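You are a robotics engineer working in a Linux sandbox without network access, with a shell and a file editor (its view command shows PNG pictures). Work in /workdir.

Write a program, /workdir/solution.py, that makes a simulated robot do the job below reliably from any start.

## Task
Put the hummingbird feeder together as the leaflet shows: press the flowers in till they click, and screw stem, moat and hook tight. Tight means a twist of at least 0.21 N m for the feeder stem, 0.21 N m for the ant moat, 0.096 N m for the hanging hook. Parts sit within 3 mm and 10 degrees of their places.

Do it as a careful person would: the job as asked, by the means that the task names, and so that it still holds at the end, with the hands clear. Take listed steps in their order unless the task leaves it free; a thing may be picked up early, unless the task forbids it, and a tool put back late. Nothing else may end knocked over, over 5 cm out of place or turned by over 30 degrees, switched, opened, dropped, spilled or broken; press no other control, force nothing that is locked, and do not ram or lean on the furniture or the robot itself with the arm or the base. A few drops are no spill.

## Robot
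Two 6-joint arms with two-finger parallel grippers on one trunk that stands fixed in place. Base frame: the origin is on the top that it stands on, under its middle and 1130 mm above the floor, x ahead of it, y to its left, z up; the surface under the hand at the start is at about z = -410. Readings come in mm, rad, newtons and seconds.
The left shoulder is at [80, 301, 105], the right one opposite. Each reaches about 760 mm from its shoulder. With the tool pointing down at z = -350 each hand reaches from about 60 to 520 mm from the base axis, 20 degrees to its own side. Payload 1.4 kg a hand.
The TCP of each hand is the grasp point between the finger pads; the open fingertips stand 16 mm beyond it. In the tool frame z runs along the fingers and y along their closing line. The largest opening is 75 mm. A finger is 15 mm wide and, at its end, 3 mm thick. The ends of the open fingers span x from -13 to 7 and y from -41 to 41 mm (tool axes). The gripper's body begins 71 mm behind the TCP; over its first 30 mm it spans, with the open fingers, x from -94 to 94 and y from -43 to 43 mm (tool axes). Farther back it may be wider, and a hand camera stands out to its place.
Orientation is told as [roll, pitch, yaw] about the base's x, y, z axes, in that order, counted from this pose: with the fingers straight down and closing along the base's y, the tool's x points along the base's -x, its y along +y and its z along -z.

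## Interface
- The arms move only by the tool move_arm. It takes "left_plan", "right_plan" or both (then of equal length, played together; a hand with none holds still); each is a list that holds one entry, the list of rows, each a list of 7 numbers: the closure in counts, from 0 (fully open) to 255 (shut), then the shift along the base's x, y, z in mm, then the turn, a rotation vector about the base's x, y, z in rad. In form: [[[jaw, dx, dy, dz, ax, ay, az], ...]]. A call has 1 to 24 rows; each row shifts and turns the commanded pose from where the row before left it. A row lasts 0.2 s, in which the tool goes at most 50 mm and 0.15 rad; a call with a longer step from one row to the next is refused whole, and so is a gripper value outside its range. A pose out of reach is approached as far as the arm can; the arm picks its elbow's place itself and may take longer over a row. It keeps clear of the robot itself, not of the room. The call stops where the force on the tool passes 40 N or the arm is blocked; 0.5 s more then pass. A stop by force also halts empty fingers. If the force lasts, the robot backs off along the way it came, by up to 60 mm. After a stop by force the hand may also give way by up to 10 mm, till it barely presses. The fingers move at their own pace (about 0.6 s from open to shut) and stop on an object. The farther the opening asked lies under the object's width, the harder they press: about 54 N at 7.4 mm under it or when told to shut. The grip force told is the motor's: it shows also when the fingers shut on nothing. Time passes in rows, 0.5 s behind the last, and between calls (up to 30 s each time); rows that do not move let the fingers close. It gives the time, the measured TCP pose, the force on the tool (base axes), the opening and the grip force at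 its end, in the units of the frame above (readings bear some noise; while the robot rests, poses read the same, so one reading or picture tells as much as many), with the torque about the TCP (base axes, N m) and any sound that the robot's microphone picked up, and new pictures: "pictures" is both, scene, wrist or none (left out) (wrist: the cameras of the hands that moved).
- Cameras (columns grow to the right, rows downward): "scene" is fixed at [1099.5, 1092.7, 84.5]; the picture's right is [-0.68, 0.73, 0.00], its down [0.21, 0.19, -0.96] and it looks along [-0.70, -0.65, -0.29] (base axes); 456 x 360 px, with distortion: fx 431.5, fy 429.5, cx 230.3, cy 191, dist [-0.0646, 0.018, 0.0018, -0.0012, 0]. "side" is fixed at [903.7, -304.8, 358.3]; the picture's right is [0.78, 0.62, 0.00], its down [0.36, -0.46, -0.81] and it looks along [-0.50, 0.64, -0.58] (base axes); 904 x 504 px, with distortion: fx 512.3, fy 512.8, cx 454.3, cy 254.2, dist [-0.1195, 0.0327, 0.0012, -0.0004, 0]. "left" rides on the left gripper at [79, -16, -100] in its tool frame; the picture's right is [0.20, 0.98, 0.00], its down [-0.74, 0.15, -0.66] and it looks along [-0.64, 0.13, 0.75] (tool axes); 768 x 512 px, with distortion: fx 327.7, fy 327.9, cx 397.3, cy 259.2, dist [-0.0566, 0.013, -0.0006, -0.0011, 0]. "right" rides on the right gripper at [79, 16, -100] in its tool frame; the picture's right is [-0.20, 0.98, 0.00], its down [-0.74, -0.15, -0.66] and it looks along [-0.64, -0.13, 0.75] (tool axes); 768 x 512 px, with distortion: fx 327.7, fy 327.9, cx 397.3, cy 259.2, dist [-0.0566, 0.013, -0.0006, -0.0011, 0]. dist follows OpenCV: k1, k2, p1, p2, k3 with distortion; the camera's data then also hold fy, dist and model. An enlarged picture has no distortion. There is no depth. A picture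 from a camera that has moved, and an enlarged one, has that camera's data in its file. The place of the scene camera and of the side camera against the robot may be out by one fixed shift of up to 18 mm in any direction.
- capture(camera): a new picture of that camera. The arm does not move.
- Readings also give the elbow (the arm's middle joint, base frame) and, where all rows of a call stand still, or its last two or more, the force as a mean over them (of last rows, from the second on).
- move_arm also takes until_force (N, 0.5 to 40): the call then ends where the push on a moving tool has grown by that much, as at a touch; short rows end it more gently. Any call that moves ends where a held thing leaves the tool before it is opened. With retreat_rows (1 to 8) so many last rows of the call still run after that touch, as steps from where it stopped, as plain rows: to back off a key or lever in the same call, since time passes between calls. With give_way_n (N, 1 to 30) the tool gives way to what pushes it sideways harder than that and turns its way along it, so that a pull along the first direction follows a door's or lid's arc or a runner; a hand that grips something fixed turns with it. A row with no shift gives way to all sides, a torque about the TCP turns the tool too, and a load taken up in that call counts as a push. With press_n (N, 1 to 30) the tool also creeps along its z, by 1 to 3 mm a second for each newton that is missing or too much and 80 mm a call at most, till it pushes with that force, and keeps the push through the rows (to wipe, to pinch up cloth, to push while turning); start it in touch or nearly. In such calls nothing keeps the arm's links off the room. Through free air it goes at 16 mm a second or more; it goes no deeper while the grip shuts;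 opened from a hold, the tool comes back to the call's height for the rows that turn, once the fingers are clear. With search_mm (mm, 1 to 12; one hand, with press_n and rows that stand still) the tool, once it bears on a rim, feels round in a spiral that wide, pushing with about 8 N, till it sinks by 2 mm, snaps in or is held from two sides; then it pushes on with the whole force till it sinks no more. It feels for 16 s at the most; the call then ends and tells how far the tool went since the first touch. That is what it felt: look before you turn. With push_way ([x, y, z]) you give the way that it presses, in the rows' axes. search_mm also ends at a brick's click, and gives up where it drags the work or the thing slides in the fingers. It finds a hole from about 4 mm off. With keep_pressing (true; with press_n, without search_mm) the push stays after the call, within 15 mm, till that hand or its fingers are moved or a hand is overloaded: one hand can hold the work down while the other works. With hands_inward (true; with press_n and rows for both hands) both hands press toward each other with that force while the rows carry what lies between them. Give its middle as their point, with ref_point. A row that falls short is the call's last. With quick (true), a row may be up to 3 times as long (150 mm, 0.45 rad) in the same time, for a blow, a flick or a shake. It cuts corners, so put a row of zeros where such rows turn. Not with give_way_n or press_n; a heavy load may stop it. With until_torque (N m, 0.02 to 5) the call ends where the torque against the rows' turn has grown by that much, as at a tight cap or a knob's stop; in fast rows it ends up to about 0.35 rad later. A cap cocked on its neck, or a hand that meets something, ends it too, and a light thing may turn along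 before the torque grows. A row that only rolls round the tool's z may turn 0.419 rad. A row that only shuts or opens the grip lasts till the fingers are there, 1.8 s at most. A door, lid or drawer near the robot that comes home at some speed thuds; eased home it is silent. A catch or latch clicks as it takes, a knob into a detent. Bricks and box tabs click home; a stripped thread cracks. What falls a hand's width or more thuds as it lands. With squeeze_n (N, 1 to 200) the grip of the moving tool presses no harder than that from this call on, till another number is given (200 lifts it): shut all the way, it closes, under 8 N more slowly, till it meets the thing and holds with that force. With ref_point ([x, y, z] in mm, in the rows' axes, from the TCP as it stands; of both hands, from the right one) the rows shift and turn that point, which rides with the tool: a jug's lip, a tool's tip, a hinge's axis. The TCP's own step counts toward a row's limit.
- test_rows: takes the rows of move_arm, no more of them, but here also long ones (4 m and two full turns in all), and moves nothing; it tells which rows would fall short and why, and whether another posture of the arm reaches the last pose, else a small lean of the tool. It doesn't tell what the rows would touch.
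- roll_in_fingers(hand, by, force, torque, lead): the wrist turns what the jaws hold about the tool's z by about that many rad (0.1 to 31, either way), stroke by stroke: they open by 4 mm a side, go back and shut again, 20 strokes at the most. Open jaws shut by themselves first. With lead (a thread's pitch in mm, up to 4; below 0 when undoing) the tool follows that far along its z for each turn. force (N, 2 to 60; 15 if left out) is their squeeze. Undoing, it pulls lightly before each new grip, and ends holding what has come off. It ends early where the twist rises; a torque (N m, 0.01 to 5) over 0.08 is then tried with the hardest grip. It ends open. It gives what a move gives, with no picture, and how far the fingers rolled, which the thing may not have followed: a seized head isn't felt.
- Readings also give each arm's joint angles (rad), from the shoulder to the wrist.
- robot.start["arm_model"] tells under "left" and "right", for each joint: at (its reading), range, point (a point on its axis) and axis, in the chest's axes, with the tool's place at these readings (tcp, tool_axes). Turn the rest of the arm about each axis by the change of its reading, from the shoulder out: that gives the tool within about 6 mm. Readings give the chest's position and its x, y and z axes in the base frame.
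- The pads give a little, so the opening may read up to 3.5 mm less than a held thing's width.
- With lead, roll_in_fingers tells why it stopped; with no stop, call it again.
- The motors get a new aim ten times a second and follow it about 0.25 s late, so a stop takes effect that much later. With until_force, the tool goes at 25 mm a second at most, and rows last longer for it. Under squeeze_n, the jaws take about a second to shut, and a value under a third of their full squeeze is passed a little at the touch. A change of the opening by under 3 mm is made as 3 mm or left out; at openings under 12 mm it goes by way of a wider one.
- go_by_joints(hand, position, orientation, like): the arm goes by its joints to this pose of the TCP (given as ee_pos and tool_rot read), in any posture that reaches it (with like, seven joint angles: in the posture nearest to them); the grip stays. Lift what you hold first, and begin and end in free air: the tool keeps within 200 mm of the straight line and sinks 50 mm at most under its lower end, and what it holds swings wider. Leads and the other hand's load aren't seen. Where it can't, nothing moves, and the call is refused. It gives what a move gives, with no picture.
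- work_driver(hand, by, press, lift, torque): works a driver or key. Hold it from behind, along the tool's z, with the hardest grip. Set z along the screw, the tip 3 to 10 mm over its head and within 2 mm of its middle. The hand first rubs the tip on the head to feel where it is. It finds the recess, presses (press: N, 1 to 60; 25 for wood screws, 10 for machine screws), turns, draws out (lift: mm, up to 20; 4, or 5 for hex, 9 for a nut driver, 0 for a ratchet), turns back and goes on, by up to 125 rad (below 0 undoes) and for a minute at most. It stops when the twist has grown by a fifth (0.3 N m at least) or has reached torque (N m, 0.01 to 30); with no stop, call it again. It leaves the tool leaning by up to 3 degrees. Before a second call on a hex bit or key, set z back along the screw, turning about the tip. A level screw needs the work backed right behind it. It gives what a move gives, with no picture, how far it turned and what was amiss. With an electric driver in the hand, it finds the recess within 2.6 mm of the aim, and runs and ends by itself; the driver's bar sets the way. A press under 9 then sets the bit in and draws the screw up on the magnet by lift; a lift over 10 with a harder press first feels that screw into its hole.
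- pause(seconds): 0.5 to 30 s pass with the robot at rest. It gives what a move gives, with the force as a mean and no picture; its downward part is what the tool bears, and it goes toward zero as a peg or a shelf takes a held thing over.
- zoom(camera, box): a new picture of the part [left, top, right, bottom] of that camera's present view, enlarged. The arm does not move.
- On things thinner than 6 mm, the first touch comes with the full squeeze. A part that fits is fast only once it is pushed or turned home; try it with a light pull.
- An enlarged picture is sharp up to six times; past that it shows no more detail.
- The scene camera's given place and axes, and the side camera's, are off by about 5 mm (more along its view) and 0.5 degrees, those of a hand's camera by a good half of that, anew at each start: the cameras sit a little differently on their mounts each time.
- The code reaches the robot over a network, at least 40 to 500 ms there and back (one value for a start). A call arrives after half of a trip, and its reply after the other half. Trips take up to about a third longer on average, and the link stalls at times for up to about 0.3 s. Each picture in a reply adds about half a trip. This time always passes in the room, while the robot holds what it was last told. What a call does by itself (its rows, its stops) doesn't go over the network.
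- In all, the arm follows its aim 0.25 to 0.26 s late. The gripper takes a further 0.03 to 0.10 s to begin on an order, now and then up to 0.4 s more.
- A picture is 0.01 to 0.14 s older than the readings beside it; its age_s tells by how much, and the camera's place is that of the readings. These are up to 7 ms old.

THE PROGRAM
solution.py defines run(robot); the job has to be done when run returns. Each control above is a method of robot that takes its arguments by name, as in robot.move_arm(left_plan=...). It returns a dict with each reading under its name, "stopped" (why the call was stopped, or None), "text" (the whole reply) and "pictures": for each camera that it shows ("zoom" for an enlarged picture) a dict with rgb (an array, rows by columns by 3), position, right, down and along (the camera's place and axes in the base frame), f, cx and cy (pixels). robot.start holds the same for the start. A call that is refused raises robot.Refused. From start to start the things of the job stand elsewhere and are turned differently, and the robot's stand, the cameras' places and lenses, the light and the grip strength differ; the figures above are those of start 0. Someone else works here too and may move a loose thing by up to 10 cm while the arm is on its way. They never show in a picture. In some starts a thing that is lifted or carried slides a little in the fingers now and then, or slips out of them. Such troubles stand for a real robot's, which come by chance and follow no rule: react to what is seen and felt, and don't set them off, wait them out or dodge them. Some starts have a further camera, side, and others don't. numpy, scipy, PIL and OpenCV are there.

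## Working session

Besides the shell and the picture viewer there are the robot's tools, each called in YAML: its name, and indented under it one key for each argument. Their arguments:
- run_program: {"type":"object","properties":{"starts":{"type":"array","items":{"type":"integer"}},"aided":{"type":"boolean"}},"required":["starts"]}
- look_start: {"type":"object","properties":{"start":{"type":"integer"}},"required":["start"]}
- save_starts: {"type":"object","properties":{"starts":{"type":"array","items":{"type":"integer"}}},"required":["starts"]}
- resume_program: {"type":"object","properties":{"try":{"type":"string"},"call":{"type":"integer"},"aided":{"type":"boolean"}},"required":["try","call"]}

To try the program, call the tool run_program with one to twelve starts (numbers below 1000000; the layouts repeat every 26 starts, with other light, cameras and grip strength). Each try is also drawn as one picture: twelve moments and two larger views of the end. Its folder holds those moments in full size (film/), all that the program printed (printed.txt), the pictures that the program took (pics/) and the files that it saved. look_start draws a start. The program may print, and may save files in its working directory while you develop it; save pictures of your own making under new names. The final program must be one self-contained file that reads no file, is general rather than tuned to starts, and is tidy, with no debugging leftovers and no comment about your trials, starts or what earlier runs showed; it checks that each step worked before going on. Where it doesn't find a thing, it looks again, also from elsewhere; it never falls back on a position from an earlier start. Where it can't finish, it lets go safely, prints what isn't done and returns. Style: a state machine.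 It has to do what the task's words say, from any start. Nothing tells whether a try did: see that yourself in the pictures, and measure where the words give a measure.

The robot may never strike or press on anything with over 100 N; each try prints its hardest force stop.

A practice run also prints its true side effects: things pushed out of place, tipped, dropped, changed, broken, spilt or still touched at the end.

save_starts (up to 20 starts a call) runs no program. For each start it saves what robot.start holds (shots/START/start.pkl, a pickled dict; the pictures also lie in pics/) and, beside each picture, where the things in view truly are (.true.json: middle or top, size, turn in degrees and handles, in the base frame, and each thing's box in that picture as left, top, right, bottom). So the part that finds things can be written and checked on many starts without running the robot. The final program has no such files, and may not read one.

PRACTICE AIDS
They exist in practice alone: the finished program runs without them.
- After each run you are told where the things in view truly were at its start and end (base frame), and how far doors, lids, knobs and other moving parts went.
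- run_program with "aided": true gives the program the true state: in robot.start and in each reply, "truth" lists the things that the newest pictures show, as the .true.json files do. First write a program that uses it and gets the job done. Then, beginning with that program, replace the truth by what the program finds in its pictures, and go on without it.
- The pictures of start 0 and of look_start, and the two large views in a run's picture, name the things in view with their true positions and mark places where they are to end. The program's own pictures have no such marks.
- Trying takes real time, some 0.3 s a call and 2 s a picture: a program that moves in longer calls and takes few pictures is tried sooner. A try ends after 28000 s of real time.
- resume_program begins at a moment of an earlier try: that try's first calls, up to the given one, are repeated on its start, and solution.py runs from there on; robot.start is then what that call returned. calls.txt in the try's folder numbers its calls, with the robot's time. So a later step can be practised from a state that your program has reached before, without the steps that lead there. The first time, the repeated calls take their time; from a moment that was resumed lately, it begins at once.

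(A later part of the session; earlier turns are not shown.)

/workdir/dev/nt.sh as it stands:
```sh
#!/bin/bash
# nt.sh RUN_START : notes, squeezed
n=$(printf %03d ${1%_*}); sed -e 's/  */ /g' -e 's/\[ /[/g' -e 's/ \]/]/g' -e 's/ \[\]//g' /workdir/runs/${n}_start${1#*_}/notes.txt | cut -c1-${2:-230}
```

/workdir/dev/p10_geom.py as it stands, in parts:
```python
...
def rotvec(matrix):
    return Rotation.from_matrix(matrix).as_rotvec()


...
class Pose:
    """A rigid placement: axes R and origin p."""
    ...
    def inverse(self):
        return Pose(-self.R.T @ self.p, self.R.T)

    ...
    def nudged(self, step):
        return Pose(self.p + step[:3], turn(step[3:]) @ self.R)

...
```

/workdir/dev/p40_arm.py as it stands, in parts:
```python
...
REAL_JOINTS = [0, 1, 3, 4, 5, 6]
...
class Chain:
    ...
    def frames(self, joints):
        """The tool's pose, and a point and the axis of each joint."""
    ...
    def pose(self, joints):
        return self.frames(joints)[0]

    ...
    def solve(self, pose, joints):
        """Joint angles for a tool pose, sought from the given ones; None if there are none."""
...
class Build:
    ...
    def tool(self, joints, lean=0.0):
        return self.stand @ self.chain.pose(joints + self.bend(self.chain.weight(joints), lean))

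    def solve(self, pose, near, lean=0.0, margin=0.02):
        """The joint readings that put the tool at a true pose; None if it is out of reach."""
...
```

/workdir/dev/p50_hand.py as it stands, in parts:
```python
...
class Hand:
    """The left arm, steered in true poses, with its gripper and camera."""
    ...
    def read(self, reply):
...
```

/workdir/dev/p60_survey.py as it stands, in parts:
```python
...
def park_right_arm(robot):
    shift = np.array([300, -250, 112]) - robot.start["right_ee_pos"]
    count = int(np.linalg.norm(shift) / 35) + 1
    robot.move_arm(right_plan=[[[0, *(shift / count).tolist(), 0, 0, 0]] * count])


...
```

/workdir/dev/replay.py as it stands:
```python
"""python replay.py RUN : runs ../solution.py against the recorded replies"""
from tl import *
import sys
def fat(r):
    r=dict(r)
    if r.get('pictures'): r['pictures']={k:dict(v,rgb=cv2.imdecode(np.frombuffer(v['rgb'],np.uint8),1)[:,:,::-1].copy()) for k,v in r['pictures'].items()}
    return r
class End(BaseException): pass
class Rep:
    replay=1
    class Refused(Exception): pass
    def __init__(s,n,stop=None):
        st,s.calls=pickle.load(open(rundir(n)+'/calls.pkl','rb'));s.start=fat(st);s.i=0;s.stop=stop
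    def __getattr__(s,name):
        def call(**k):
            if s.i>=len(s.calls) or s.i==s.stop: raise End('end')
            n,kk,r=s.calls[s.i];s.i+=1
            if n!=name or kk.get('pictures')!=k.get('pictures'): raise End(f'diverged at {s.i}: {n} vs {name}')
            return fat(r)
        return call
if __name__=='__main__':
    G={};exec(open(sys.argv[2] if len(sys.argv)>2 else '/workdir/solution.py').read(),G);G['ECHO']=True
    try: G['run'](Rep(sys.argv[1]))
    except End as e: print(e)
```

```bash
cd /workdir/dev; ./nt.sh 18_0 200 | grep -v -e '  down' -e '] down \[' -e ' down \[' | sed -n '/look stem/,$p' | sed -e 's/T([0-9]* [0-9]* /T(/' -e 's/z0\.\.62 //' | awk '!/tighten/ || NR%2==0' | head -130
```

```text
[126] look stem 80 0.91 [473.15 303.55 -410.84] [1.98 0.33 -0.84] 0 [-0.03 -0.89 0.] T(z0..97 y86 t0)
[128] go 7 True None [0.2 -0.26 -0.76]
[128] look stem 25 0.92 [471.23 302.96 -409.44] [-1.92 -0.59 1.4] 0 [-0.3 0.01 0.] T(z0..97 y86 t0)
[131] at grasp [0.35 -0.4 -0.26] [-2.2 0.2 2.2] tilt -0.00
[132] closed 20.50 53.80 [0.28 -0.21 -0.28] [-1.4 0.2 3.1] T(z0..97 y86 t0)
[133] held 0.93 20.50 [0.89 -0.13 85.28] [-0.15 -0.92 -0.44] [0.84 -0.29 -0.] T(z37..134 y86 t1)
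[134] heldz 0.89 [0.19 -0.84 -1.18] [0.75 -0.44 -0.]
[136] go 11 True None [1.68 0.11 0.72]
[136] see 86.29 0.94 [0.37 1.48 -0.74] [-0.02 0.03 0.26] held 0.79 [0.36 -0.07 -0.68] rel [-2.62 -1.67 24.33] [0.39 0.06] T(z84..181 y98 t1) T(339 365 y89 t0)
[137] see 66 0.94 [-0.06 0.13 -0.08] [-0. 0.01 0.15] held 0.88 [-0.27 -0.3 -0.52] rel [0.63 0.39 3.97] [-0.05 -0.2] T(z64..161 y98 t0) T(339 365 y89 t0)
[141] enter [-0.41 0.15 -3.74] [0.1 -0.02] [-0.9 -0.3 0.8] T(z56..153 y98 t1)
[142] down 50 [-1.71 0.15 56.75] [-1.8 -0.5 7.5] T(z55..152 y98 t0)
[145] placed 0.98 [-0.52 3.27 54.79] [1.29 0.79 12.17] 0 T(z55..152 y98 t0) T(339 365 y89 t0)
[147] go 20 True None [0.57 0.26 -0.16]
[147] regrip 0.93 [-0.29 2.65 -0.22] 0.78 [-0.03 0.68 53.79] T(z55..152 y98 t0) T(339 365 y89 t0)
[150] closed 20.70 53.85 [0.32 0.53] [0. 0.] [0. -0.3 0.4] -0.03 lag -6 q6 1.57 T(z55..152 y98 t0) T(339 366 y89 t0)
[152] screw 0 53.40 [0.69 -0.18] [0.3 0.] [1. 0.8 11.5] 0.04 lag -17 q6 0.53 T(z55..152 y34 t0) T(339 365 y89 t0)
[153] screw 0 53.51 [1.81 -2.64] [0.5 -0.9] [0.6 0.5 8.8] 0.07 lag -15 q6 -0.50 T(z55..152 y-34 t0) T(339 365 y89 t0)
[154] screw 0 53.42 [0.17 -3.55] [0. -1.5] [0.8 0. 3.4] 0.04 lag -4 q6 -1.51 T(z54..151 y-97 t0) T(339 365 y88 t0)
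[159] regrip 0.68 [-1. -0.21 0.03] 0.91 [1.05 0.79 54.49] T(z54..151 y-97 t0) T(339 366 y88 t0)
[160] closed 20.50 52.83 [0.47 -0.11] [0. 0.1] [-0.4 0.4 0.5] 0.01 lag -1 q6 1.57 T(z54..151 y-97 t0) T(339 366 y88 t0)
[162] screw 1 52.28 [0.48 -0.25] [0.3 0.1] [-0.5 0.8 8.9] 0.05 lag -8 q6 0.52 T(z54..151 y-161 t0) T(339 365 y88 t0)
[163] screw 1 52.77 [1.53 -1.99] [0.7 -1.] [-0.2 0. 9.8] 0.03 lag -3 q6 -0.51 T(z54..151 y131 t0) T(339 365 y88 t0)
[164] screw 1 52.07 [0.54 -2.83] [-0.1 -1.4] [0.5 -0.5 9.5] 0.04 lag -7 q6 -1.51 T(z54..151 y69 t0) T(339 365 y88 t0)
[169] regrip 0.68 [0.19 -0.25 -0.22] 0.90 [0.92 1.09 53.73] T(z54..151 y68 t0) T(339 365 y88 t0)
[171] closed 20.50 53.61 [0.76 0.31] [0.2 0.2] [-0.7 0.1 1.9] -0.03 lag 2 q6 1.57 T(z54..151 y68 t0) T(339 366 y88 t0)
[173] screw 2 53.48 [1.22 -0.14] [0.4 0.1] [-0.4 1.2 8.9] 0.05 lag -8 q6 0.52 T(z54..151 y4 t0) T(339 365 y88 t0)
[174] screw 2 53.64 [2.08 -2.43] [0.8 -1.1] [0.1 -0.2 9.4] 0.06 lag -7 q6 -0.51 T(z53..151 y-63 t0) T(339 365 y88 t0)
[175] screw 2 53.35 [0.72 -3.43] [0.1 -1.8] [0.4 -0.1 9.] 0.02 lag 6 q6 -1.52 T(z53..150 y-126 t0) T(339 365 y88 t0)
[180] regrip 0.71 [0.36 -0.07 0.17] 0.92 [1.16 1.18 53.28] T(z53..150 y-126 t0) T(339 365 y88 t0)
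[183] closed 20.70 52.76 [-0.06 0.05] [0.1 0.2] [-0.4 -0.8 -0.2] 0.04 lag -1 q6 1.57 T(z53..150 y-126 t0) T(339 365 y88 t0)
[185] screw 3 52.41 [0.57 -0.81] [0.5 0.3] [0.7 1.2 12.2] 0.03 lag -12 q6 0.53 T(z53..150 y169 t0) T(339 365 y87 t0)
[186] screw 3 52.70 [1.7 -3.15] [0.9 -1.] [-0.4 -0.7 5.3] 0.04 lag -1 q6 -0.51 T(z53..150 y101 t0) T(339 365 y87 t0)
[187] screw 3 52.30 [0.39 -3.57] [0. -1.8] [0.2 -0.2 9.4] 0.04 lag 14 q6 -1.53 T(z53..150 y39 t0) T(339 365 y87 t0)
[192] regrip 0.71 [0.29 -0.31 0.03] 0.91 [1.12 0.97 52.91] T(z53..150 y38 t0) T(339 365 y87 t0)
[195] closed 20.50 52.44 [-0.29 0.75] [-0.3 0.3] [0.2 -0.5 0.6] 0.03 lag 3 q6 1.57 T(z53..150 y38 t0) T(339 365 y87 t0)
[197] screw 4 51.82 [0.45 -0.54] [0.8 0.5] [-1.2 1. 11.2] 0.03 lag -4 q6 0.52 T(z53..150 y-27 t0) T(339 364 y87 t0)
[198] screw 4 52.55 [1.9 -2.89] [1.1 -1.2] [-1. 0.4 5.5] 0.05 lag 0 q6 -0.51 T(z52..150 y-95 t0) T(339 364 y87 t0)
[199] screw 4 51.85 [0.15 -4.1] [0.1 -1.8] [0.5 0.9 6.5] 0.04 lag 5 q6 -1.52 T(z52..149 y-157 t0) T(339 364 y86 t0)
[204] regrip 0.71 [-0.14 -0.62 -0.06] 0.90 [1.2 0.89 52.63] T(z52..149 y-158 t0) T(339 364 y86 t0)
[205] closed 20.50 51.48 [0.48 0.5] [0.1 0.5] [0.1 -1. 0.1] -0.01 lag 4 q6 1.57 T(z52..149 y-158 t0) T(339 364 y86 t0)
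[207] screw 5 51.11 [0.45 -0.33] [0.9 0.5] [0.1 0.9 8.7] 0.03 lag -4 q6 0.52 T(z52..149 y137 t0) T(339 364 y86 t0)
[208] screw 5 51.68 [1.21 -1.09] [1.1 -0.5] [0.8 0.3 1.9] -0.08 lag 0 q6 -0.08 ['stopped in row 15 (left hand): the torque grew by the amount asked; the commanded pose is now the measured one'] T(339 
[209] tighten 50.39 [0.65 -1.13] [0.6 -0.4] [-1.5 -0.4 20.1] -0.07 lag 7 q6 -0.08 T(z52..149 y98 t0) T(339 364 y86 t0)
[211] tighten 50.33 [0.65 -1.5] [0.4 -0.3] [-0.5 0.8 20.5] 0.07 lag -21 q6 -0.08 T(z52..149 y98 t0) T(339 364 y86 t0)
[213] tighten 50.28 [0.68 -1.54] [0.4 -0.2] [-0.3 0.5 21.1] 0.17 lag -31 q6 -0.09 T(z52..149 y97 t0) T(339 364 y86 t0)
[215] tighten 50.28 [0.8 -1.59] [0.4 -0.2] [-1.8 -0.9 20.5] 0.20 lag -36 q6 -0.11 T(z52..149 y96 t0) T(339 364 y86 t0)
[217] tighten 50.26 [0.81 -1.67] [0.4 -0.2] [-0.6 -0.2 21.4] 0.18 lag -33 q6 -0.13 T(z52..149 y95 t0) T(339 364 y85 t0)
[219] tighten 50.25 [0.79 -1.65] [0.4 -0.3] [-0.3 -1.1 20.5] 0.20 lag -38 q6 -0.15 T(z52..149 y93 t0) T(340 364 y85 t0)
[221] tighten 50.34 [0.95 -1.86] [0.4 -0.2] [-0.7 -0.5 21.2] 0.21 lag -39 q6 -0.17 T(z52..149 y92 t0) T(340 364 y85 t0)
[223] tighten 50.34 [0.96 -1.81] [0.3 -0.1] [-0.4 0.6 18.8] 0.20 lag -42 q6 -0.19 T(z52..149 y91 t0) T(340 364 y85 t0)
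[227] done 0.85 0.97 [2.12 1.44 51.2] T(z52..149 y91 t0) T(340 364 y84 t0)
[230] go 21 True None [1.6 2.46 2.07]
[230] look shade 80 0.97 [367.4 717.23 -410.37] [-0.54 -0.26 -0.37] 0 [-0.49 0.32 -0.] T(z0..34 y60 t0)
[232] go 7 True None [1.07 6.02 2.27]
[232] look shade 25 0.92 [367.27 717.54 -410.64] [-0.13 0.3 -0.27] 0 [-1.42 0.66 0.] T(z0..34 y60 t0)
[237] at grasp [3.11 3.36 1.24] [-1.1 -3.1 1.5] tilt 20.00
[238] closed 24.60 53.60 [2.48 2.76 1.9] [-1.4 -1.6 2.] T(z0..34 y60 t0)
[239] held 0.87 24.60 [5.91 -0.23 42.4] [-0.71 0.26 0.7] [0.29 1.3 -0.11] T(z35..70 y60 t0)
[240] heldz 0.81 [-0.83 0.35 0.53] [0.24 1.17 -0.09]
[242] go 23 True None [-2.04 2.31 2.01]
[242] see 172.45 0.96 [-0.33 -0.47 -1.15] [0.04 0.02 -0.11] held 0.91 [0.58 0.06 0.03] rel [2.46 -1.89 46.61] [-0.14 0.1] T(z166..206 y20 t3) T(340 364 y84 t0)
[243] see 129 0.92 [-0.31 0.2 0.01] [0.05 -0.04 0.65] held 0.96 [0.55 0.05 -0.07] rel [2.85 0.02 3.07] [-0.21 0.14] T(z122..162 y21 t3) T(340 364 y84 t0)
[248] enter [3.39 0.7 3.52] [-0.79 -0.01] [-3.2 -0.1 15.9] T(z122..166 y21 t4)
[249] see 0 0.96 [-4.22 -2.46 -0.3] [0.05 0.04 0.01] held 0.90 [-2.73 -0.94 -0.02] rel [7.61 3.16 3.82] [-0.79 -0.01] T(z122..166 y21 t4) T(335 361 y84 t0)
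[254] enter [-0.32 0.08 -4.54] [0.09 0.06] [-1.3 -0.7 0.7] T(z111..158 y21 t5)
[255] down 113 [0.93 0.23 113.2] [1. -0.9 0.7] T(z104..151 y21 t5)
[256] down 101 [1.62 0.44 107.84] [-3.6 0. 13.9] T(z100..145 y21 t4)
[259] placed 0.99 [0.31 0.54 107.16] [-0.74 0.3 -40.78] 0 T(z105..139 y21 t0) T(334 360 y85 t0)
[262] go 23 True None [0.6 2.29 -0.35]
[262] look moat 80 0.86 [460.32 13.62 -410.08] [0.59 0.09 -0.08] 0 [0.37 -0.12 -0.] T(z0..39 y87 t0)
[264] go 7 True None [2.51 1.41 -0.38]
[264] look moat 25 0.86 [458.88 13.9 -407.59] [-1.44 0.28 2.49] 0 [0.36 0.19 -0.] T(z0..39 y87 t0)
[269] at grasp [0.44 -0.05 0.39] [-0.8 0.9 0.9] tilt 20.00
[270] closed 46.70 53.70 [0.34 0.12 0.3] [-1.2 -0.5 1.5] T(z0..39 y87 t0)
[271] held 0.85 46.70 [4.74 0.36 28.1] [0.26 -1.04 -0.4] [2.31 1.95 -0.84] T(z34..74 y87 t0)
[272] heldz 0.81 [0.5 -0.19 -0.61] [0.81 2.92 -0.25]
[274] go 24 True None [3.41 1.57 0.92]
[274] see 171.77 0.96 [-0.55 2. -0.21] [0.01 0.05 0.2] held 0.94 [-0.04 -0.26 0.48] rel [-3.08 -3.61 22.01] [0.47 0.03] T(z169..211 y133 t3) T(334 360 y85 t0)
[275] see 153 0.98 [0.24 -0.31 0.01] [-0.07 0.12 -0.24] held 0.92 [0.04 -0.16 0.41] rel [-1.45 0.16 3.06] [0.31 0.22] T(z150..192 y134 t3) T(334 360 y85 t0)
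[279] enter [0.87 0.79 -3.47] [-0.1 -0.] [-0.2 -0.3 0.1] T(z143..186 y134 t4)
[280] down 135 [1.02 1.01 142.28] [-3. -0.2 15.9] T(z141..183 y134 t3)
[283] placed 0.98 [1.87 1.91 142.27] [0.15 0.33 47.26] 0 T(z142..181 y134 t0) T(334 360 y85 t0)
[285] go 20 True None [0.02 0.3 0.3]
[285] regrip 0.69 [1.28 3. 0.37] 0.94 [1.21 1.63 142.87] T(z142..181 y134 t0) T(334 360 y85 t0)
[288] closed 46.70 142.75 [0.46 -0.21] [0. -0.1] [-1.3 -0.1 1.] 0.01 lag -10 q6 1.56 T(z142..181 y134 t0) T(334 360 y85 t0)
[290] screw 0 142.23 [-0.49 -0.39] [0.4 -0.2] [0.2 -0.8 9.9] 0.05 lag -14 q6 0.52 T(z142..181 y70 t0) T(334 360 y84 t0)
[291] screw 0 142.51 [-0.44 -1.47] [0.1 -0.8] [0.4 0.4 7.2] 0.05 lag -13 q6 -0.51 T(z142..181 y2 t0) T(334 360 y84 t0)
[292] screw 0 142.09 [-1.16 -2.03] [-0.2 -0.4] [2.7 0.4 10.7] 0.06 lag -15 q6 -1.51 T(z141..181 y-61 t0) T(334 359 y84 t0)
[297] regrip 0.75 [1.2 0.54 0.39] 0.91 [1.19 1.36 141.69] T(z141..180 y-61 t0) T(334 359 y84 t0)
[298] closed 46.00 141.98 [0.2 -0.59] [0.2 -0.] [0.1 0. 0.8] -0.02 lag -2 q6 1.57 T(z141..180 y-61 t0) T(334 359 y84 t0)
[300] screw 1 141.37 [-0.48 -0.45] [0.2 -0.2] [0.5 -0.7 8.9] 0.03 lag -14 q6 0.52 T(z141..180 y-125 t0) T(334 359 y84 t0)
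[301] screw 1 141.64 [-0.15 -1.68] [0. -0.6] [2. 1.3 8.8] 0.03 lag -14 q6 -0.50 T(z141..180 y167 t0) T(334 359 y84 t0)
[302] screw 1 141.61 [-1.02 -2.39] [-0. -0.7] [1.5 1.7 10.2] 0.05 lag -10 q6 -1.51 T(z141..180 y105 t0) T(334 359 y83 t0)
[307] regrip 0.69 [0.36 -0. -0.33] 0.90 [1.84 1.39 141.37] T(z141..180 y104 t0) T(334 359 y83 t0)
[310] closed 46.70 141.16 [-0.24 -0.46] [-0.2 -0.1] [-0.4 -0.2 2.1] 0.01 lag -3 q6 1.56 T(z141..180 y104 t0) T(334 359 y83 t0)
[312] screw 2 140.85 [-0.29 -0.59] [-0. -0.1] [-0.3 -0.7 8.4] 0.07 lag -11 q6 0.52 T(z141..180 y40 t0) T(334 359 y83 t0)
[313] screw 2 141.15 [-0.01 -1.95] [0.1 -0.5] [0.4 0. 9.3] 0.05 lag -10 q6 -0.51 T(z140..180 y-28 t0) T(334 359 y83 t0)
[314] screw 2 140.96 [-0.6 -2.43] [-0.1 -0.6] [1.5 1.1 6.8] 0.02 lag -13 q6 -1.51 T(z140..179 y-90 t0) T(334 359 y82 t0)
[319] regrip 0.66 [-0.01 -0.68 -0.1] 0.91 [2.18 1.43 140.97] T(z140..179 y-90 t0) T(334 359 y82 t0)
[321] closed 46.00 140.81 [0.38 0.75] [-0.1 -0.] [-0.9 -0.4 -0.1] 0.01 lag 3 q6 1.56 T(z140..179 y-90 t0) T(335 359 y82 t0)
[323] screw 3 139.90 [3.26 -1.54] [0.5 0.] [1.9 -0.4 10.] 0.03 lag -14 q6 0.53 T(z140..179 y-154 t0) T(337 357 y79 t0)
[324] screw 3 139.92 [3.67 -3.74] [1.2 -1.1] [0.1 -1.3 9.2] 0.06 lag -6 q6 -0.51 T(z140..179 y138 t0) T(337 357 y79 t0)
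[325] screw 3 140.15 [1.65 -5.16] [0.3 -1.6] [1.5 0.5 9.] -0.03 lag -3 q6 -1.52 T(z140..179 y76 t0) T(337 356 z0..63 y78 t0)
[330] regrip 0.54 [3.54 -2.48 -0.33] 0.93 [2.35 1.08 140.76] T(z140..179 y75 t0) T(337 356 y78 t0)
[332] closed 46.70 140.36 [0.43 0.17] [-0.1 -0.1] [-0.5 0.4 0.7] -0.04 lag 3 q6 1.57 T(z140..179 y75 t0) T(337 356 y78 t0)
[334] screw 4 139.84 [0.37 -0.73] [0.4 0.3] [-0.2 1.2 8.] 0.07 lag -14 q6 0.53 T(z140..179 y10 t0) T(337 356 y77 t0)
[335] screw 4 140.12 [1.05 -2.78] [0.5 -0.7] [1.1 1.3 9.8] 0.08 lag -5 q6 -0.50 T(z139..178 y-58 t0) T(337 356 y77 t0)
[336] screw 4 139.90 [-0.3 -3.66] [0. -1.2] [1.3 -0.4 10.2] 0.04 lag 4 q6 -1.51 T(z139..178 y-120 t0) T(337 356 y77 t0)
[341] regrip 0.61 [-0.85 -1.77 -0.01] 0.94 [2.55 1.1 140.15] T(z139..178 y-121 t0) T(337 356 y77 t0)
[344] closed 46.00 140.24 [-0.31 -0.2] [-0. -0.1] [-0.3 -1. 0.3] 0.01 lag 4 q6 1.57 T(z139..179 y-121 t0) T(337 356 y77 t0)
[346] screw 5 139.80 [-0.56 -2.02] [0.4 0.1] [0.1 -0.8 8.8] 0.02 lag -10 q6 0.53 T(z139..178 y175 t0) T(337 354 y75 t0)
[347] screw 5 140.35 [-0.66 -2.73] [0.3 -0.2] [0.4 -0.7 1.2] -0.05 lag 0 q6 -0.22 ['stopped in row 19 (left hand): the torque grew by the amount asked; the commanded pose is now the measured one'] T(3
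[348] tighten 139.16 [-0.37 -2.75] [0.2 -0.4] [-0.3 -1.4 18.8] 0.00 lag -6 q6 -0.23 T(z139..178 y125 t0) T(337 354 y75 t0)
[350] tighten 138.94 [-0.09 -4.38] [0.2 -0.4] [-1. 0.1 19.8] 0.07 lag -24 q6 -0.23 T(z139..178 y125 t0) T(337 354 y75 t0)
[352] tighten 138.88 [0.02 -4.56] [0.2 -0.5] [-0.8 -1.9 20.] 0.17 lag -34 q6 -0.24 T(z139..178 y124 t0) T(337 354 y75 t0)
[354] tighten 139.11 [0.23 -4.52] [0.2 -0.4] [0.4 -0.1 19.9] 0.21 lag -34 q6 -0.26 T(z139..178 y123 t0) T(337 354 y75 t0)
[356] tighten 139.15 [0.18 -4.43] [0.2 -0.5] [0.1 -1.5 19.6] 0.18 lag -37 q6 -0.28 T(z139..178 y122 t0) T(337 354 y74 t0)
[358] tighten 139.10 [0.02 -3.25] [0.1 -0.5] [-1.3 -0.3 20.3] 0.15 lag -34 q6 -0.30 T(z139..178 y120 t0) T(337 354 y74 t0)
[360] tighten 139.08 [0.11 -3.26] [0.1 -0.5] [-1.4 -0.6 19.7] 0.20 lag -37 q6 -0.32 T(z139..178 y119 t0) T(337 354 y74 t0)
[362] tighten 139.03 [0.04 -3.2] [0.2 -0.6] [0.3 -1. 18.9] 0.19 lag -37 q6 -0.34 T(z139..178 y118 t0) T(337 354 y74 t0)
[364] tighten 139.10 [0.14 -3.1] [0.3 -0.6] [0.5 -1.1 20.4] 0.20 lag -38 q6 -0.36 T(z139..178 y116 t0) T(337 354 y73 t0)
[366] tighten 139.25 [0.19 -3.16] [0.4 -0.6] [0.5 0.3 18.1] 0.22 lag -38 q6 -0.38 T(z139..178 y115 t0) T(337 354 y73 t0)
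[368] tighten 139.13 [0.24 -3.31] [0.4 -0.6] [-1.1 -1.2 18.9] 0.21 lag -37 q6 -0.40 T(z139..178 y114 t0) T(337 354 y73 t0)
[370] tighten 139.11 [0.46 -3.09] [0.4 -0.6] [-1.5 -0.8 17.2] 0.19 lag -38 q6 -0.42 T(z139..178 y113 t0) T(337 354 y73 t0)
[372] tighten 139.03 [0.65 -3.16] [0.4 -0.6] [-0.3 0.3 19.] 0.26 lag -40 q6 -0.44 T(z139..178 y111 t0) T(337 354 y72 t0)
[374] tighten 139.01 [0.53 -3.16] [0.3 -0.6] [-0.5 -0.6 18.3] 0.21 lag -43 q6 -0.46 T(z139..178 y110 t0) T(338 354 y72 t0)
[377] done 0.84 0.98 [3.08 1.64 139.65] T(z139..178 y110 t0) T(337 354 y72 t0)
[378] Traceback (most recent call last):
 File "solution.py", line 1102, in run
```

```bash
cd /workdir/dev
cat > an26.py <<'E'
from rp import *
run=sys.argv[1];a,b=map(int,sys.argv[2:4])
r=Rep(run);park_right_arm(r);H=Hand(r)
aim=H.chain.pose(np.array(r.start['left_joint angles'])[REAL_JOINTS]);X=[];Y=[]
for i,(n,k,rep) in enumerate(r.calls[:b]):
    if n!='move_arm' or 'left_plan' not in k: continue
    for row in k['left_plan'][0]: aim=aim.nudged(np.array(row[1:]))
    H.read(rep)
    if rep['stopped'] or 'out of reach' in rep['text']: aim=H.chain.pose(H.joints)
    A=H.chain.solve(aim,H.joints);tool,pts,ax=H.chain.frames(H.joints)
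    if A is None: continue
    tau=-(np.cross(ax,tool.p-pts)@H.force/1000+ax@np.array(rep['left_ft_torque']))
    X.append((A-H.joints)*1000);Y.append(tau/H.STIFFNESS*1000)
    if i+1>=a and (i%3==0 or len(k['left_plan'][0])>15): print(i+1,len(k['left_plan'][0]),'q6 %.2f'%H.joints[5],'lag',X[-1].round().astype(int),'read',Y[-1].round().astype(int),rep['left_ft_torque'][2])
E
python an26.py 18_0 148 228 | sed 's/  */ /g'; python - <<'E'
import sys;sys.path.insert(0,'/workdir/dev')
from replay import *
r=Rep('18_0');print(r.calls[207][2]['text'][:700]);print(r.calls[222][2]['text'][:600]);print(r.calls[152][1]['left_plan'][0][:4])
E
```

```text
148 11 q6 1.57 lag [ -7 12 -4 -12 -9 -6] read [-2 3 2 7 8 1] -0.02
151 2 q6 1.57 lag [ 1 35 0 -12 27 -2] read [-3 22 0 -5 45 5] -0.02
152 24 q6 0.53 lag [ 6 40 -7 -17 13 -17] read [ 2 40 7 -48 2 -4] 0.04
153 24 q6 -0.50 lag [ 6 18 6 -44 -13 -15] read [ 2 32 7 -19 -36 -4] 0.07
154 22 q6 -1.51 lag [ 8 20 6 -22 -24 -4] read [ 0 13 4 0 -26 -1] 0.04
157 24 q6 0.90 lag [-10 -13 0 -3 -5 6] read [ 2 -3 -1 2 -13 6] -0.03
160 1 q6 1.57 lag [ -8 10 -3 -9 -10 -1] read [ 2 0 -2 -8 -7 0] 0.01
162 24 q6 0.52 lag [ 4 39 -7 -18 11 -8] read [ 4 28 0 -47 3 -1] 0.05
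163 24 q6 -0.51 lag [ 9 21 0 -38 -10 -3] read [ 1 33 3 -33 -30 -4] 0.03
164 22 q6 -1.51 lag [ 9 19 10 -24 -27 -7] read [ -2 33 5 1 -35 -3] 0.04
166 1 q6 -1.52 lag [ 4 3 -2 0 1 7] read [ 1 1 0 -2 -6 -1] 0.01
167 24 q6 0.90 lag [ -9 -11 1 -3 -4 9] read [-2 -2 6 29 8 -4] -0.02
169 9 q6 1.57 lag [ -8 14 -4 -14 -14 4] read [ 0 0 -5 -24 2 2] 0.02
172 2 q6 1.57 lag [ -2 39 -2 -10 21 2] read [ -2 21 -11 -45 38 12] -0.01
173 24 q6 0.52 lag [ 4 42 -8 -18 8 -8] read [ 5 30 3 -33 6 0] 0.05
174 24 q6 -0.50 lag [ 9 20 0 -36 -11 -7] read [ 0 32 3 -34 -20 -7] 0.06
175 22 q6 -1.52 lag [ 13 21 6 -20 -22 6] read [ 0 29 2 -15 -33 -1] 0.02
178 24 q6 0.90 lag [-10 -12 0 0 -6 10] read [ 0 -4 3 17 -5 -1] -0.01
181 9 q6 1.57 lag [-11 13 -2 -14 -15 0] read [-1 2 1 5 11 -5] 0.04
184 2 q6 1.57 lag [ -2 38 1 -15 20 -1] read [ 0 27 -8 -35 38 11] -0.01
185 24 q6 0.53 lag [ 3 43 -13 -9 4 -12] read [ 4 41 6 -55 -8 -1] 0.03
186 24 q6 -0.51 lag [ 6 21 -8 -29 -15 -1] read [ -2 15 -2 -36 -12 -8] 0.04
187 22 q6 -1.53 lag [ 14 20 3 -21 -24 14] read [ 0 28 0 -26 -37 -5] 0.04
190 24 q6 0.90 lag [-12 -10 1 0 -10 9] read [ 3 7 11 44 -11 -3] -0.02
193 9 q6 1.57 lag [-12 14 -10 -6 -20 3] read [ -4 0 -3 -15 19 2] 0.0
196 2 q6 1.57 lag [ -3 40 0 -19 14 2] read [ -2 29 -3 -32 46 4] 0.0
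197 24 q6 0.52 lag [ 1 46 -20 5 1 -4] read [ 5 32 -3 -68 5 4] 0.03
198 24 q6 -0.51 lag [ 10 21 -8 -29 -11 0] read [ 3 15 -2 -30 -29 -5] 0.05
199 22 q6 -1.52 lag [ 13 18 3 -21 -23 5] read [ 3 22 3 -6 -37 -2] 0.04
202 24 q6 0.90 lag [-14 -7 -3 4 -9 11] read [ 2 1 9 42 -11 1] -0.05
205 1 q6 1.57 lag [-14 13 -1 -10 -20 4] read [-4 0 -1 1 15 2] -0.01
207 24 q6 0.52 lag [ 3 47 -22 8 3 -4] read [ 3 30 4 -28 9 0] 0.03
208 24 q6 -0.08 lag [0 0 0 0 0 0] read [-1 11 6 17 -5 9] -0.08
211 2 q6 -0.08 lag [ 7 72 -1 -75 6 -21] read [ 4 67 4 -98 -6 -3] 0.07
214 2 q6 -0.10 lag [ 8 70 1 -80 0 -33] read [ 2 67 7 -83 -1 -12] 0.13
217 2 q6 -0.13 lag [ 8 68 6 -88 -1 -33] read [ 2 69 3 -103 -9 -18] 0.18
220 2 q6 -0.16 lag [ 9 66 7 -95 -5 -37] read [ 0 72 6 -99 -3 -21] 0.18
223 2 q6 -0.19 lag [ 8 64 9 -100 -11 -42] read [ 5 61 3 -93 -26 -17] 0.2
226 1 q6 -0.19 lag [ 0 3 1 -4 -3 -3] read [ 1 0 -1 -6 -6 3] -0.02
t: 500.1
left_ee_pos: [339.4, 364.6, -276.6]
left_tool_rot: [-0.002, -0.007, 0.135]
left_ft_force: [0.8, 0.3, 1.9]
left_ft_torque: [0.03, -0.04, -0.08]
left_grip_width: 20.5
left_grasp_force: 53.6
left_joint angles: [-0.216, 1.171, 0.0, 1.946, 0.016, 1.567, -0.082]
left_elbow: [316.8, 357.0, 208.0]
right_ee_pos: [300.3, -250.8, 112.0]
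right_tool_rot: [-0.012, 0.014, 0.011]
right_ft_force: [0.0, -0.2, 0.0]
right_ft_torque: [0.0, -0.03, 0.0]
right_grip_width: 75.0
right_grasp_force: 0.1
right_joint angles: [0.18, 0.079, 0.0, 1.798, 1.281, 1.581, 0.168]
right_elbow: [99.8, -293.1, 368.1]
left joints allow a turn about the tool's z of: [2.094, -2.269]
chest position: [-0.1, 0.0, 104.8]
chest axe
t: 516.4
left_ee_pos: [339.2, 363.5, -278.0]
left_tool_rot: [0.004, 0.005, 0.005]
left_ft_force: [-0.4, 0.6, 18.8]
left_ft_torque: [-0.03, 0.03, 0.2]
left_grip_width: 20.5
left_grasp_force: 53.8
left_joint angles: [-0.192, 1.18, 0.0, 1.936, 0.03, 1.576, -0.187]
left_elbow: [319.1, 350.1, 206.1]
right_ee_pos: [300.2, -250.8, 111.9]
right_tool_rot: [-0.012, 0.014, 0.012]
right_ft_force: [0.3, 0.0, -0.7]
right_ft_torque: [0.0, 0.05, -0.02]
right_grip_width: 75.0
right_grasp_force: 0.0
right_joint angles: [0.18, 0.079, 0.0, 1.799, 1.281, 1.581, 0.168]
right_elbow: [99.8, -293.1, 368.1]
left joints
[[255.0, 0.3, -0.2, -0.0, -0.003, -0.001, -0.049], [255.0, 0.2, -0.3, -0.1, -0.002, -0.001, -0.049], [255.0, 0.3, -0.2, -0.0, -0.002, -0.0, -0.049], [255.0, 0.2, -0.3, -0.0, -0.003, -0.001, -0.05]]
```

```bash
cd /workdir/dev; cat > an27.py <<'E'
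from rp import *
def test(run,mode,show=False):
    r=Rep(run);H=Hand(r);r.i=0
    aim=H.chain.pose(np.array(r.start['left_joint angles'])[REAL_JOINTS]);X=[]
    for i,(n,k,rep) in enumerate(r.calls):
        if n!='move_arm' or 'left_plan' not in k: continue
        rows=np.array(k['left_plan'][0])[:,1:]
        if mode=='sum': aim=aim.nudged(rows.sum(0))
        else:
            for row in rows:
                if mode=='mine': aim=aim.nudged(row)
                elif mode in('xyz','zyx'): aim=Pose(aim.p+row[:3],Rotation.from_euler(mode,row[3:] if mode=='xyz' else row[:2:-1]).as_matrix()@aim.R)
                elif mode[0]=='dead': aim=aim.nudged(row*np.repeat([np.linalg.norm(row[:3])>mode[1],np.linalg.norm(row[3:])>mode[2]],3))
                elif mode[0]=='comp': aim=aim.nudged(row*(np.abs(row)>np.repeat(mode[1:],3)))
        H.read(rep)
        if rep['stopped'] or 'out of reach' in rep['text']: aim=H.chain.pose(H.joints);continue
        A=H.chain.solve(aim,H.joints);tool,pts,ax=H.chain.frames(H.joints)
        if A is None: continue
        if np.abs(H.force).max()<3:
            X.append((A-H.joints)*1000)
            if show and i%4==0: print(i+1,len(rows),'q6 %.2f'%H.joints[5],X[-1].round().astype(int),(aim.inverse@tool).p.round(1),(rotvec((aim.inverse@tool).R)*1000).round())
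    print(run,mode,len(X),np.sqrt(np.mean(np.square(X),0)).round(1))
for m in ('mine','sum','xyz','zyx',('dead',0.15,0.0),('dead',0,0.0015),('dead',0,0.0025),('comp',0.0,0.0015),('comp',0.15,0.0)): test('18_0',m)
test('18_0','mine',True)
E
python an27.py | sed 's/  */ /g' | cut -c1-110
```

```text
18_0 mine 249 [ 5.8 12.2 8.4 8.4 6.6 5.4]
18_0 sum 249 [ 43.7 32.6 114.8 186.6 86.8 28.7]
18_0 xyz 249 [ 7.2 11.4 10.7 19.8 11.2 7.6]
18_0 zyx 249 [ 8.5 14.5 18.1 17.2 12.6 8.3]
18_0 ('dead', 0.15, 0.0) 249 [ 5.8 12.2 8.4 8.4 6.6 5.4]
18_0 ('dead', 0, 0.0015) 249 [ 8.2 12.8 11.1 11.7 10. 16. ]
18_0 ('dead', 0, 0.0025) 249 [ 7.9 13.1 12.8 14.8 9.6 30.7]
18_0 ('comp', 0.0, 0.0015) 249 [33.9 24.4 56.6 87.9 56.8 30.2]
18_0 ('comp', 0.15, 0.0) 249 [ 5.7 14.7 14. 10.3 6.6 6.5]
13 1 q6 1.28 [ -4 -15 8 1 -5 9] [1. 1.5 4.8] [-7. -4. 13.]
17 11 q6 -0.01 [ 4 -10 3 -11 1 8] [5.5 1.4 1. ] [-0. 18. 4.]
21 5 q6 1.63 [ 8 -18 14 -17 6 8] [-2.3 3.8 4.7] [-21. 5. 0.]
25 8 q6 -0.85 [ -5 -16 12 -13 -9 -7] [ 3. -2.7 3.3] [ 9. 18. -6.]
29 5 q6 0.00 [ -3 16 -12 9 -7 -7] [-2.2 -0.2 -3.9] [ -7. -13. -5.]
33 1 q6 0.00 [-1 10 -5 2 -8 -3] [-1.5 0.7 -2.7] [-8. -7. -2.]
37 9 q6 -0.00 [ 3 -10 -15 9 1 0] [3.4 0.6 6.6] [ 2. 16. -3.]
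41 6 q6 0.00 [ -6 -13 5 5 -7 1] [-1. -0.9 3.3] [-8. 3. 7.]
45 4 q6 -0.00 [ -5 -17 11 -9 -7 0] [ 1.2 -0.6 3.9] [-7. 14. 4.]
49 8 q6 -0.51 [ 2 16 -14 0 3 -7] [ 0. -0.3 -4.1] [ 1. -3. -8.]
53 9 q6 -0.52 [-5 11 -3 -2 -7 0] [-3.3 1.2 -3.3] [-9. -1. 5.]
61 13 q6 -0.24 [ -4 11 -1 -10 -8 -2] [-2. 0.4 -3.6] [-7. 2. 3.]
65 9 q6 -0.24 [-3 11 -7 0 -8 1] [-1.4 0.9 -3.1] [-9. -2. 4.]
69 2 q6 -0.24 [0 1 1 0 0 1] [-0.9 0.1 -0.3] [-0. -2. 1.]
73 19 q6 0.03 [ 2 10 0 -10 -3 4] [-1.9 1.6 -3.8] [-3. 1. 2.]
77 9 q6 0.03 [ -4 20 -23 15 -7 1] [-4.1 -0.9 -3.8] [ -6. -12. 6.]
85 9 q6 0.02 [-4 11 -3 -9 -2 1] [-1.5 -0.6 -2.7] [-2. 2. 4.]
93 10 q6 0.02 [ -5 11 -3 -11 -5 2] [-1.4 -0.5 -2.7] [-4. 2. 7.]
97 4 q6 0.02 [ -2 11 -10 -2 -2 3] [-0.4 -0.2 -3. ] [-2. 0. 5.]
101 2 q6 0.02 [-2 1 1 -2 -1 0] [-0.4 -0.4 -0.2] [-0. 0. 1.]
105 11 q6 0.02 [ 1 13 -13 16 -5 3] [-2.8 1.3 -2.6] [ -5. -16. 1.]
109 9 q6 0.02 [ -6 14 -10 -1 -5 0] [-1.9 -1.2 -4.1] [-4. -4. 5.]
117 9 q6 0.02 [-6 10 -9 4 -5 -1] [-1. -0.9 -2.6] [-5. -5. 4.]
121 2 q6 0.02 [ 0 1 0 -3 -1 0] [ 0.1 -0. -0.5] [-1. 1. 0.]
125 12 q6 0.03 [ 5 18 -13 9 -4 4] [-2.9 2.7 -4.7] [ -3. -14. -1.]
129 9 q6 0.03 [ -4 14 -10 -3 -3 3] [-0.7 -0.9 -4.3] [-3. -1. 6.]
133 7 q6 0.03 [ -3 -19 8 5 -3 1] [ 3. -0.6 6.8] [-3. 6. 4.]
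137 10 q6 0.03 [-6 13 -8 -1 -7 -3] [-0.2 -0.7 -3.2] [-7. -3. 3.]
141 4 q6 0.03 [-6 12 -7 -5 -7 3] [ 0.1 -0.4 -3.4] [-7. -0. 8.]
145 8 q6 0.03 [ 3 -13 4 8 3 1] [0.6 0.4 3.8] [ 3. 2. -3.]
149 5 q6 1.57 [ -5 12 -4 -11 -10 -6] [-0.1 0.1 -2.6] [ -3. -10. -1.]
157 24 q6 0.90 [-10 -13 0 -3 -5 6] [5.1 3.5 3.4] [-15. 5. 16.]
165 2 q6 -1.52 [ 4 2 -2 0 -2 7] [ 1.6 0.1 -0.7] [-0. 2. 2.]
169 9 q6 1.57 [ -8 14 -4 -14 -14 4] [-0. 0.7 -2.9] [ -4. -14. 12.]
177 1 q6 -1.53 [ 5 1 0 -1 2 8] [ 1. 0. -0.2] [ 1. -3. 3.]
181 9 q6 1.57 [-11 13 -2 -14 -15 0] [ 0.6 -0.2 -2.8] [ -3. -15. 10.]
189 1 q6 -1.54 [ 5 2 -1 -3 3 13] [ 0.8 -0.3 -0.3] [ 3. -3. 8.]
193 9 q6 1.57 [-12 14 -10 -6 -20 3] [ 0.1 1.3 -2.7] [ -1. -20. 16.]
201 1 q6 -1.53 [ 6 2 0 -3 10 12] [ 0.1 0.2 -0.1] [ 2. -10. 6.]
205 1 q6 1.57 [-14 13 -1 -10 -20 4] [ 0.5 -1.2 -2.6] [ 2. -20. 18.]
229 21 q6 0.02 [ -4 14 -11 -12 -1 -2] [ 0.6 -1.9 -4.4] [0. 9. 2.]
233 9 q6 0.01 [ -4 14 -10 7 -3 -5] [-5.1 -1.8 -3. ] [ -2. -10. -1.]
241 23 q6 0.04 [ 6 -20 7 -6 7 -5] [5.4 0.2 3. ] [ 5. 19. -10.]
245 9 q6 0.03 [ -8 7 -6 -12 -5 -6] [ 2.5 -1.5 -2.2] [-2. 10. 1.]
253 9 q6 0.03 [ -4 8 -2 -12 -3 -5] [ 0.7 -1. -1.8] [-1. 6. -1.]
261 23 q6 0.05 [ 2 13 -11 -9 0 -9] [ 0.2 0.6 -3.7] [ -1. 6. -11.]
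265 9 q6 0.04 [ -4 15 -14 10 0 -3] [-4.7 -2.3 -3. ] [ 2. -11. 1.]
269 4 q6 0.04 [-4 7 4 0 1 -4] [-6. -2.6 -2.2] [ 3. -11. 0.]
273 24 q6 0.03 [ 1 -17 9 -14 3 -7] [ 5.5 -0.5 2.5] [ 2. 22. -7.]
277 9 q6 0.02 [-2 7 -9 -3 1 -5] [ 1.7 -0.9 -2.2] [ 2. 4. -3.]
285 9 q6 1.58 [ -9 8 -11 2 -8 -7] [ 1. 2.4 -1. ] [-1. -8. 1.]
293 2 q6 -1.51 [ 0 1 3 -4 -5 0] [ 0.7 0.8 -0.5] [-0. 5. 0.]
297 9 q6 1.57 [-5 8 -7 -2 -4 1] [ 0.8 1.3 -1.7] [-0. -4. 7.]
305 24 q6 0.90 [ -8 -14 2 -4 -1 5] [4.9 2.9 3.3] [-13. 9. 14.]
309 9 q6 1.56 [-8 8 -7 -4 -5 -4] [ 1.5 1.5 -1.7] [-2. -5. 4.]
317 24 q6 0.89 [ -6 -14 3 -4 0 13] [4.3 3.3 3.5] [-12. 9. 20.]
321 1 q6 1.56 [-6 8 -4 -7 -5 3] [ 0.8 1.3 -1.8] [-3. -5. 9.]
329 6 q6 1.55 [ -7 -15 5 -6 -3 15] [1.4 5.3 3.8] [-16. -3. 22.]
337 2 q6 -1.52 [ 2 1 0 -1 -4 5] [ 1.2 0.2 -0.4] [-0. 4. 3.]
341 9 q6 1.57 [-10 8 -2 -13 -12 3] [ 0.8 1.8 -1.6] [ -7. -12. 13.]
377 8 q6 -0.46 [ 6 -16 7 8 10 5] [-0.6 0.4 4.1] [10. -4. -1.]
18_0 mine 249 [ 5.8 12.2 8.4 8.4 6.6 5.4]
```

```bash
cd /workdir/dev; cat > an28.py <<'E'
from rp import *
r=Rep('18_0');H=Hand(r);R=[]
for i,(n,k,rep) in enumerate(r.calls):
    if n=='move_arm' and 'left_plan' in k:
        H.read(rep);R.append((i+1,np.array(k['left_plan'][0])[:,1:],H.chain.pose(H.joints),rep['stopped'],k))
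def test(name,f):
    aim=H.chain.pose(np.array(r.start['left_joint angles'])[REAL_JOINTS]);out=[]
    for n,rows,tool,st,k in R:
        for row in rows: aim=aim.nudged(f(row.copy(),k))
        if st: aim=tool
        if n in (149,159,169,179,191,203,287,297,307,319,329,341): out.append((rotvec((aim.inverse@tool).R)*1000).round().astype(int).tolist())
    print(name,out)
def quat(row,k,c=1):
    a=np.linalg.norm(row[3:]);row[3:]*=1-c*a*a/12;return row
test('mine',lambda r,k:r);test('quat',quat);test('quat2',lambda r,k:quat(r,k,2))
test('deg.1',lambda r,k:np.r_[r[:3],np.radians(np.degrees(r[3:]).round(1))])
test('deg.01',lambda r,k:np.r_[r[:3],np.radians(np.degrees(r[3:]).round(2))])
test('f16',lambda r,k:np.float64(np.float16(r)))
aim=H.chain.pose(np.array(r.start['left_joint angles'])[REAL_JOINTS])
for n,rows,tool,st,k in R:
    for row in rows: aim=aim.nudged(row)
    if 188<=n<=205: print(n,len(rows),rows.sum(0),(rotvec((aim.inverse@tool).R)*1000).round(),np.abs(rows).max(0)[:3])
E
python an28.py | sed -e 's/  */ /g' -e 's/, /,/g'
```

```text
mine [[-3,-10,-1],[-2,-10,9],[-4,-14,12],[-23,-10,23],[-17,-13,24],[-18,-12,28],[-1,-4,-5],[0,-4,7],[-1,-7,9],[-3,-5,11],[-16,-3,22],[-7,-12,13]]
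quat [[-4,-10,-2],[-2,-10,5],[-5,-14,5],[-23,-9,12],[-18,-13,10],[-18,-11,10],[-1,-4,-7],[-1,-4,1],[-1,-7,0],[-3,-5,-1],[-17,-3,7],[-7,-12,-5]]
quat2 [[-4,-9,-3],[-3,-9,0],[-5,-14,-3],[-24,-9,1],[-18,-12,-4],[-19,-11,-7],[-1,-4,-9],[-1,-4,-4],[-2,-7,-8],[-4,-5,-13],[-17,-3,-8],[-8,-12,-23]]
deg.1 [[18,7,-15],[-4,29,-8],[-31,50,-4],[-78,87,4],[-107,109,3],[-150,129,7],[-30,-1,-16],[-35,-2,-8],[-41,4,-8],[-49,23,-10],[-68,51,-3],[-70,68,-15]]
deg.01 [[-1,-8,-3],[0,-5,5],[-3,-7,6],[-22,1,14],[-17,0,13],[-18,3,14],[-3,-3,-6],[-2,-4,4],[-1,-7,4],[-3,-3,3],[-15,2,12],[-5,-5,1]]
f16 [[-3,-10,-1],[-2,-10,8],[-4,-14,11],[-23,-10,21],[-18,-13,22],[-18,-11,25],[-1,-4,-5],[0,-4,6],[-1,-7,8],[-3,-5,9],[-16,-3,20],[-7,-12,12]]
188 2 [ 3.7 8.2 6.2 0.02 -0. 0. ] [1. 0. 8.] [3.7 8.2 6.2]
189 1 [0. 0. 0. 0. 0. 0.] [ 3. -3. 8.] [0. 0. 0.]
190 24 [ 5.3 11.7 3.1 0.12 -0.06 2.72] [-13. -3. 21.] [5.6 2.6 2.8]
191 6 [-1.2 1.3 -0.1 0. -0.02 0.7 ] [-17. -13. 24.] [0.3 0.3 0.1]
192 9 [-3.6 -5.6 -5.3 -0.03 0.01 0. ] [ -7. -19. 18.] [5.1 6.4 9.4]
193 9 [ 1.3 0.7 0.6 0. -0. 0. ] [ -1. -20. 16.] [ 1.6 2.7 16.1]
194 9 [ 0.3 0.2 -0.2 -0. 0. 0. ] [ -5. -22. 15.] [ 0.6 2.7 15.6]
195 1 [0. 0. 0. 0. 0. 0.] [ -5. -20. 14.] [0. 0. 0.]
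196 2 [-12.2 -1.8 -9.2 0.03 0.04 -0.01] [21. 14. 5.] [12.2 1.8 9.2]
197 24 [ 4.8 -5.6 -0.2 -0.07 -0. -1.15] [ 16. -26. -6.] [5.4 2.9 0.3]
198 24 [12.5 -5.5 5.3 -0.04 -0.06 -1.18] [ -2. 19. -10.] [1.9 0.4 1.5]
199 22 [-10. -4.4 -0.1 -0.02 -0.01 -1.08] [-2. 23. -8.] [0.6 0.4 0.1]
200 2 [2.6 7.8 5.7 0.02 0. 0.01] [1. 2. 7.] [2.6 7.8 5.7]
201 1 [0. 0. 0. 0. 0. 0.] [ 2. -10. 6.] [0. 0. 0.]
202 24 [ 6.3 12.8 3.5 0.12 -0.07 2.71] [-10. -4. 25.] [5.5 2.7 3.2]
203 6 [-1.2 1.4 -0.1 -0. -0.02 0.7 ] [-18. -12. 28.] [0.3 0.3 0.1]
204 9 [-4.2 -5.8 -6.1 -0.03 0.01 0. ] [ 0. -18. 21.] [ 5.9 6.7 10.2]
205 1 [0. 0. 0. 0. 0. 0.] [ 2. -20. 18.] [0. 0. 0.]
```

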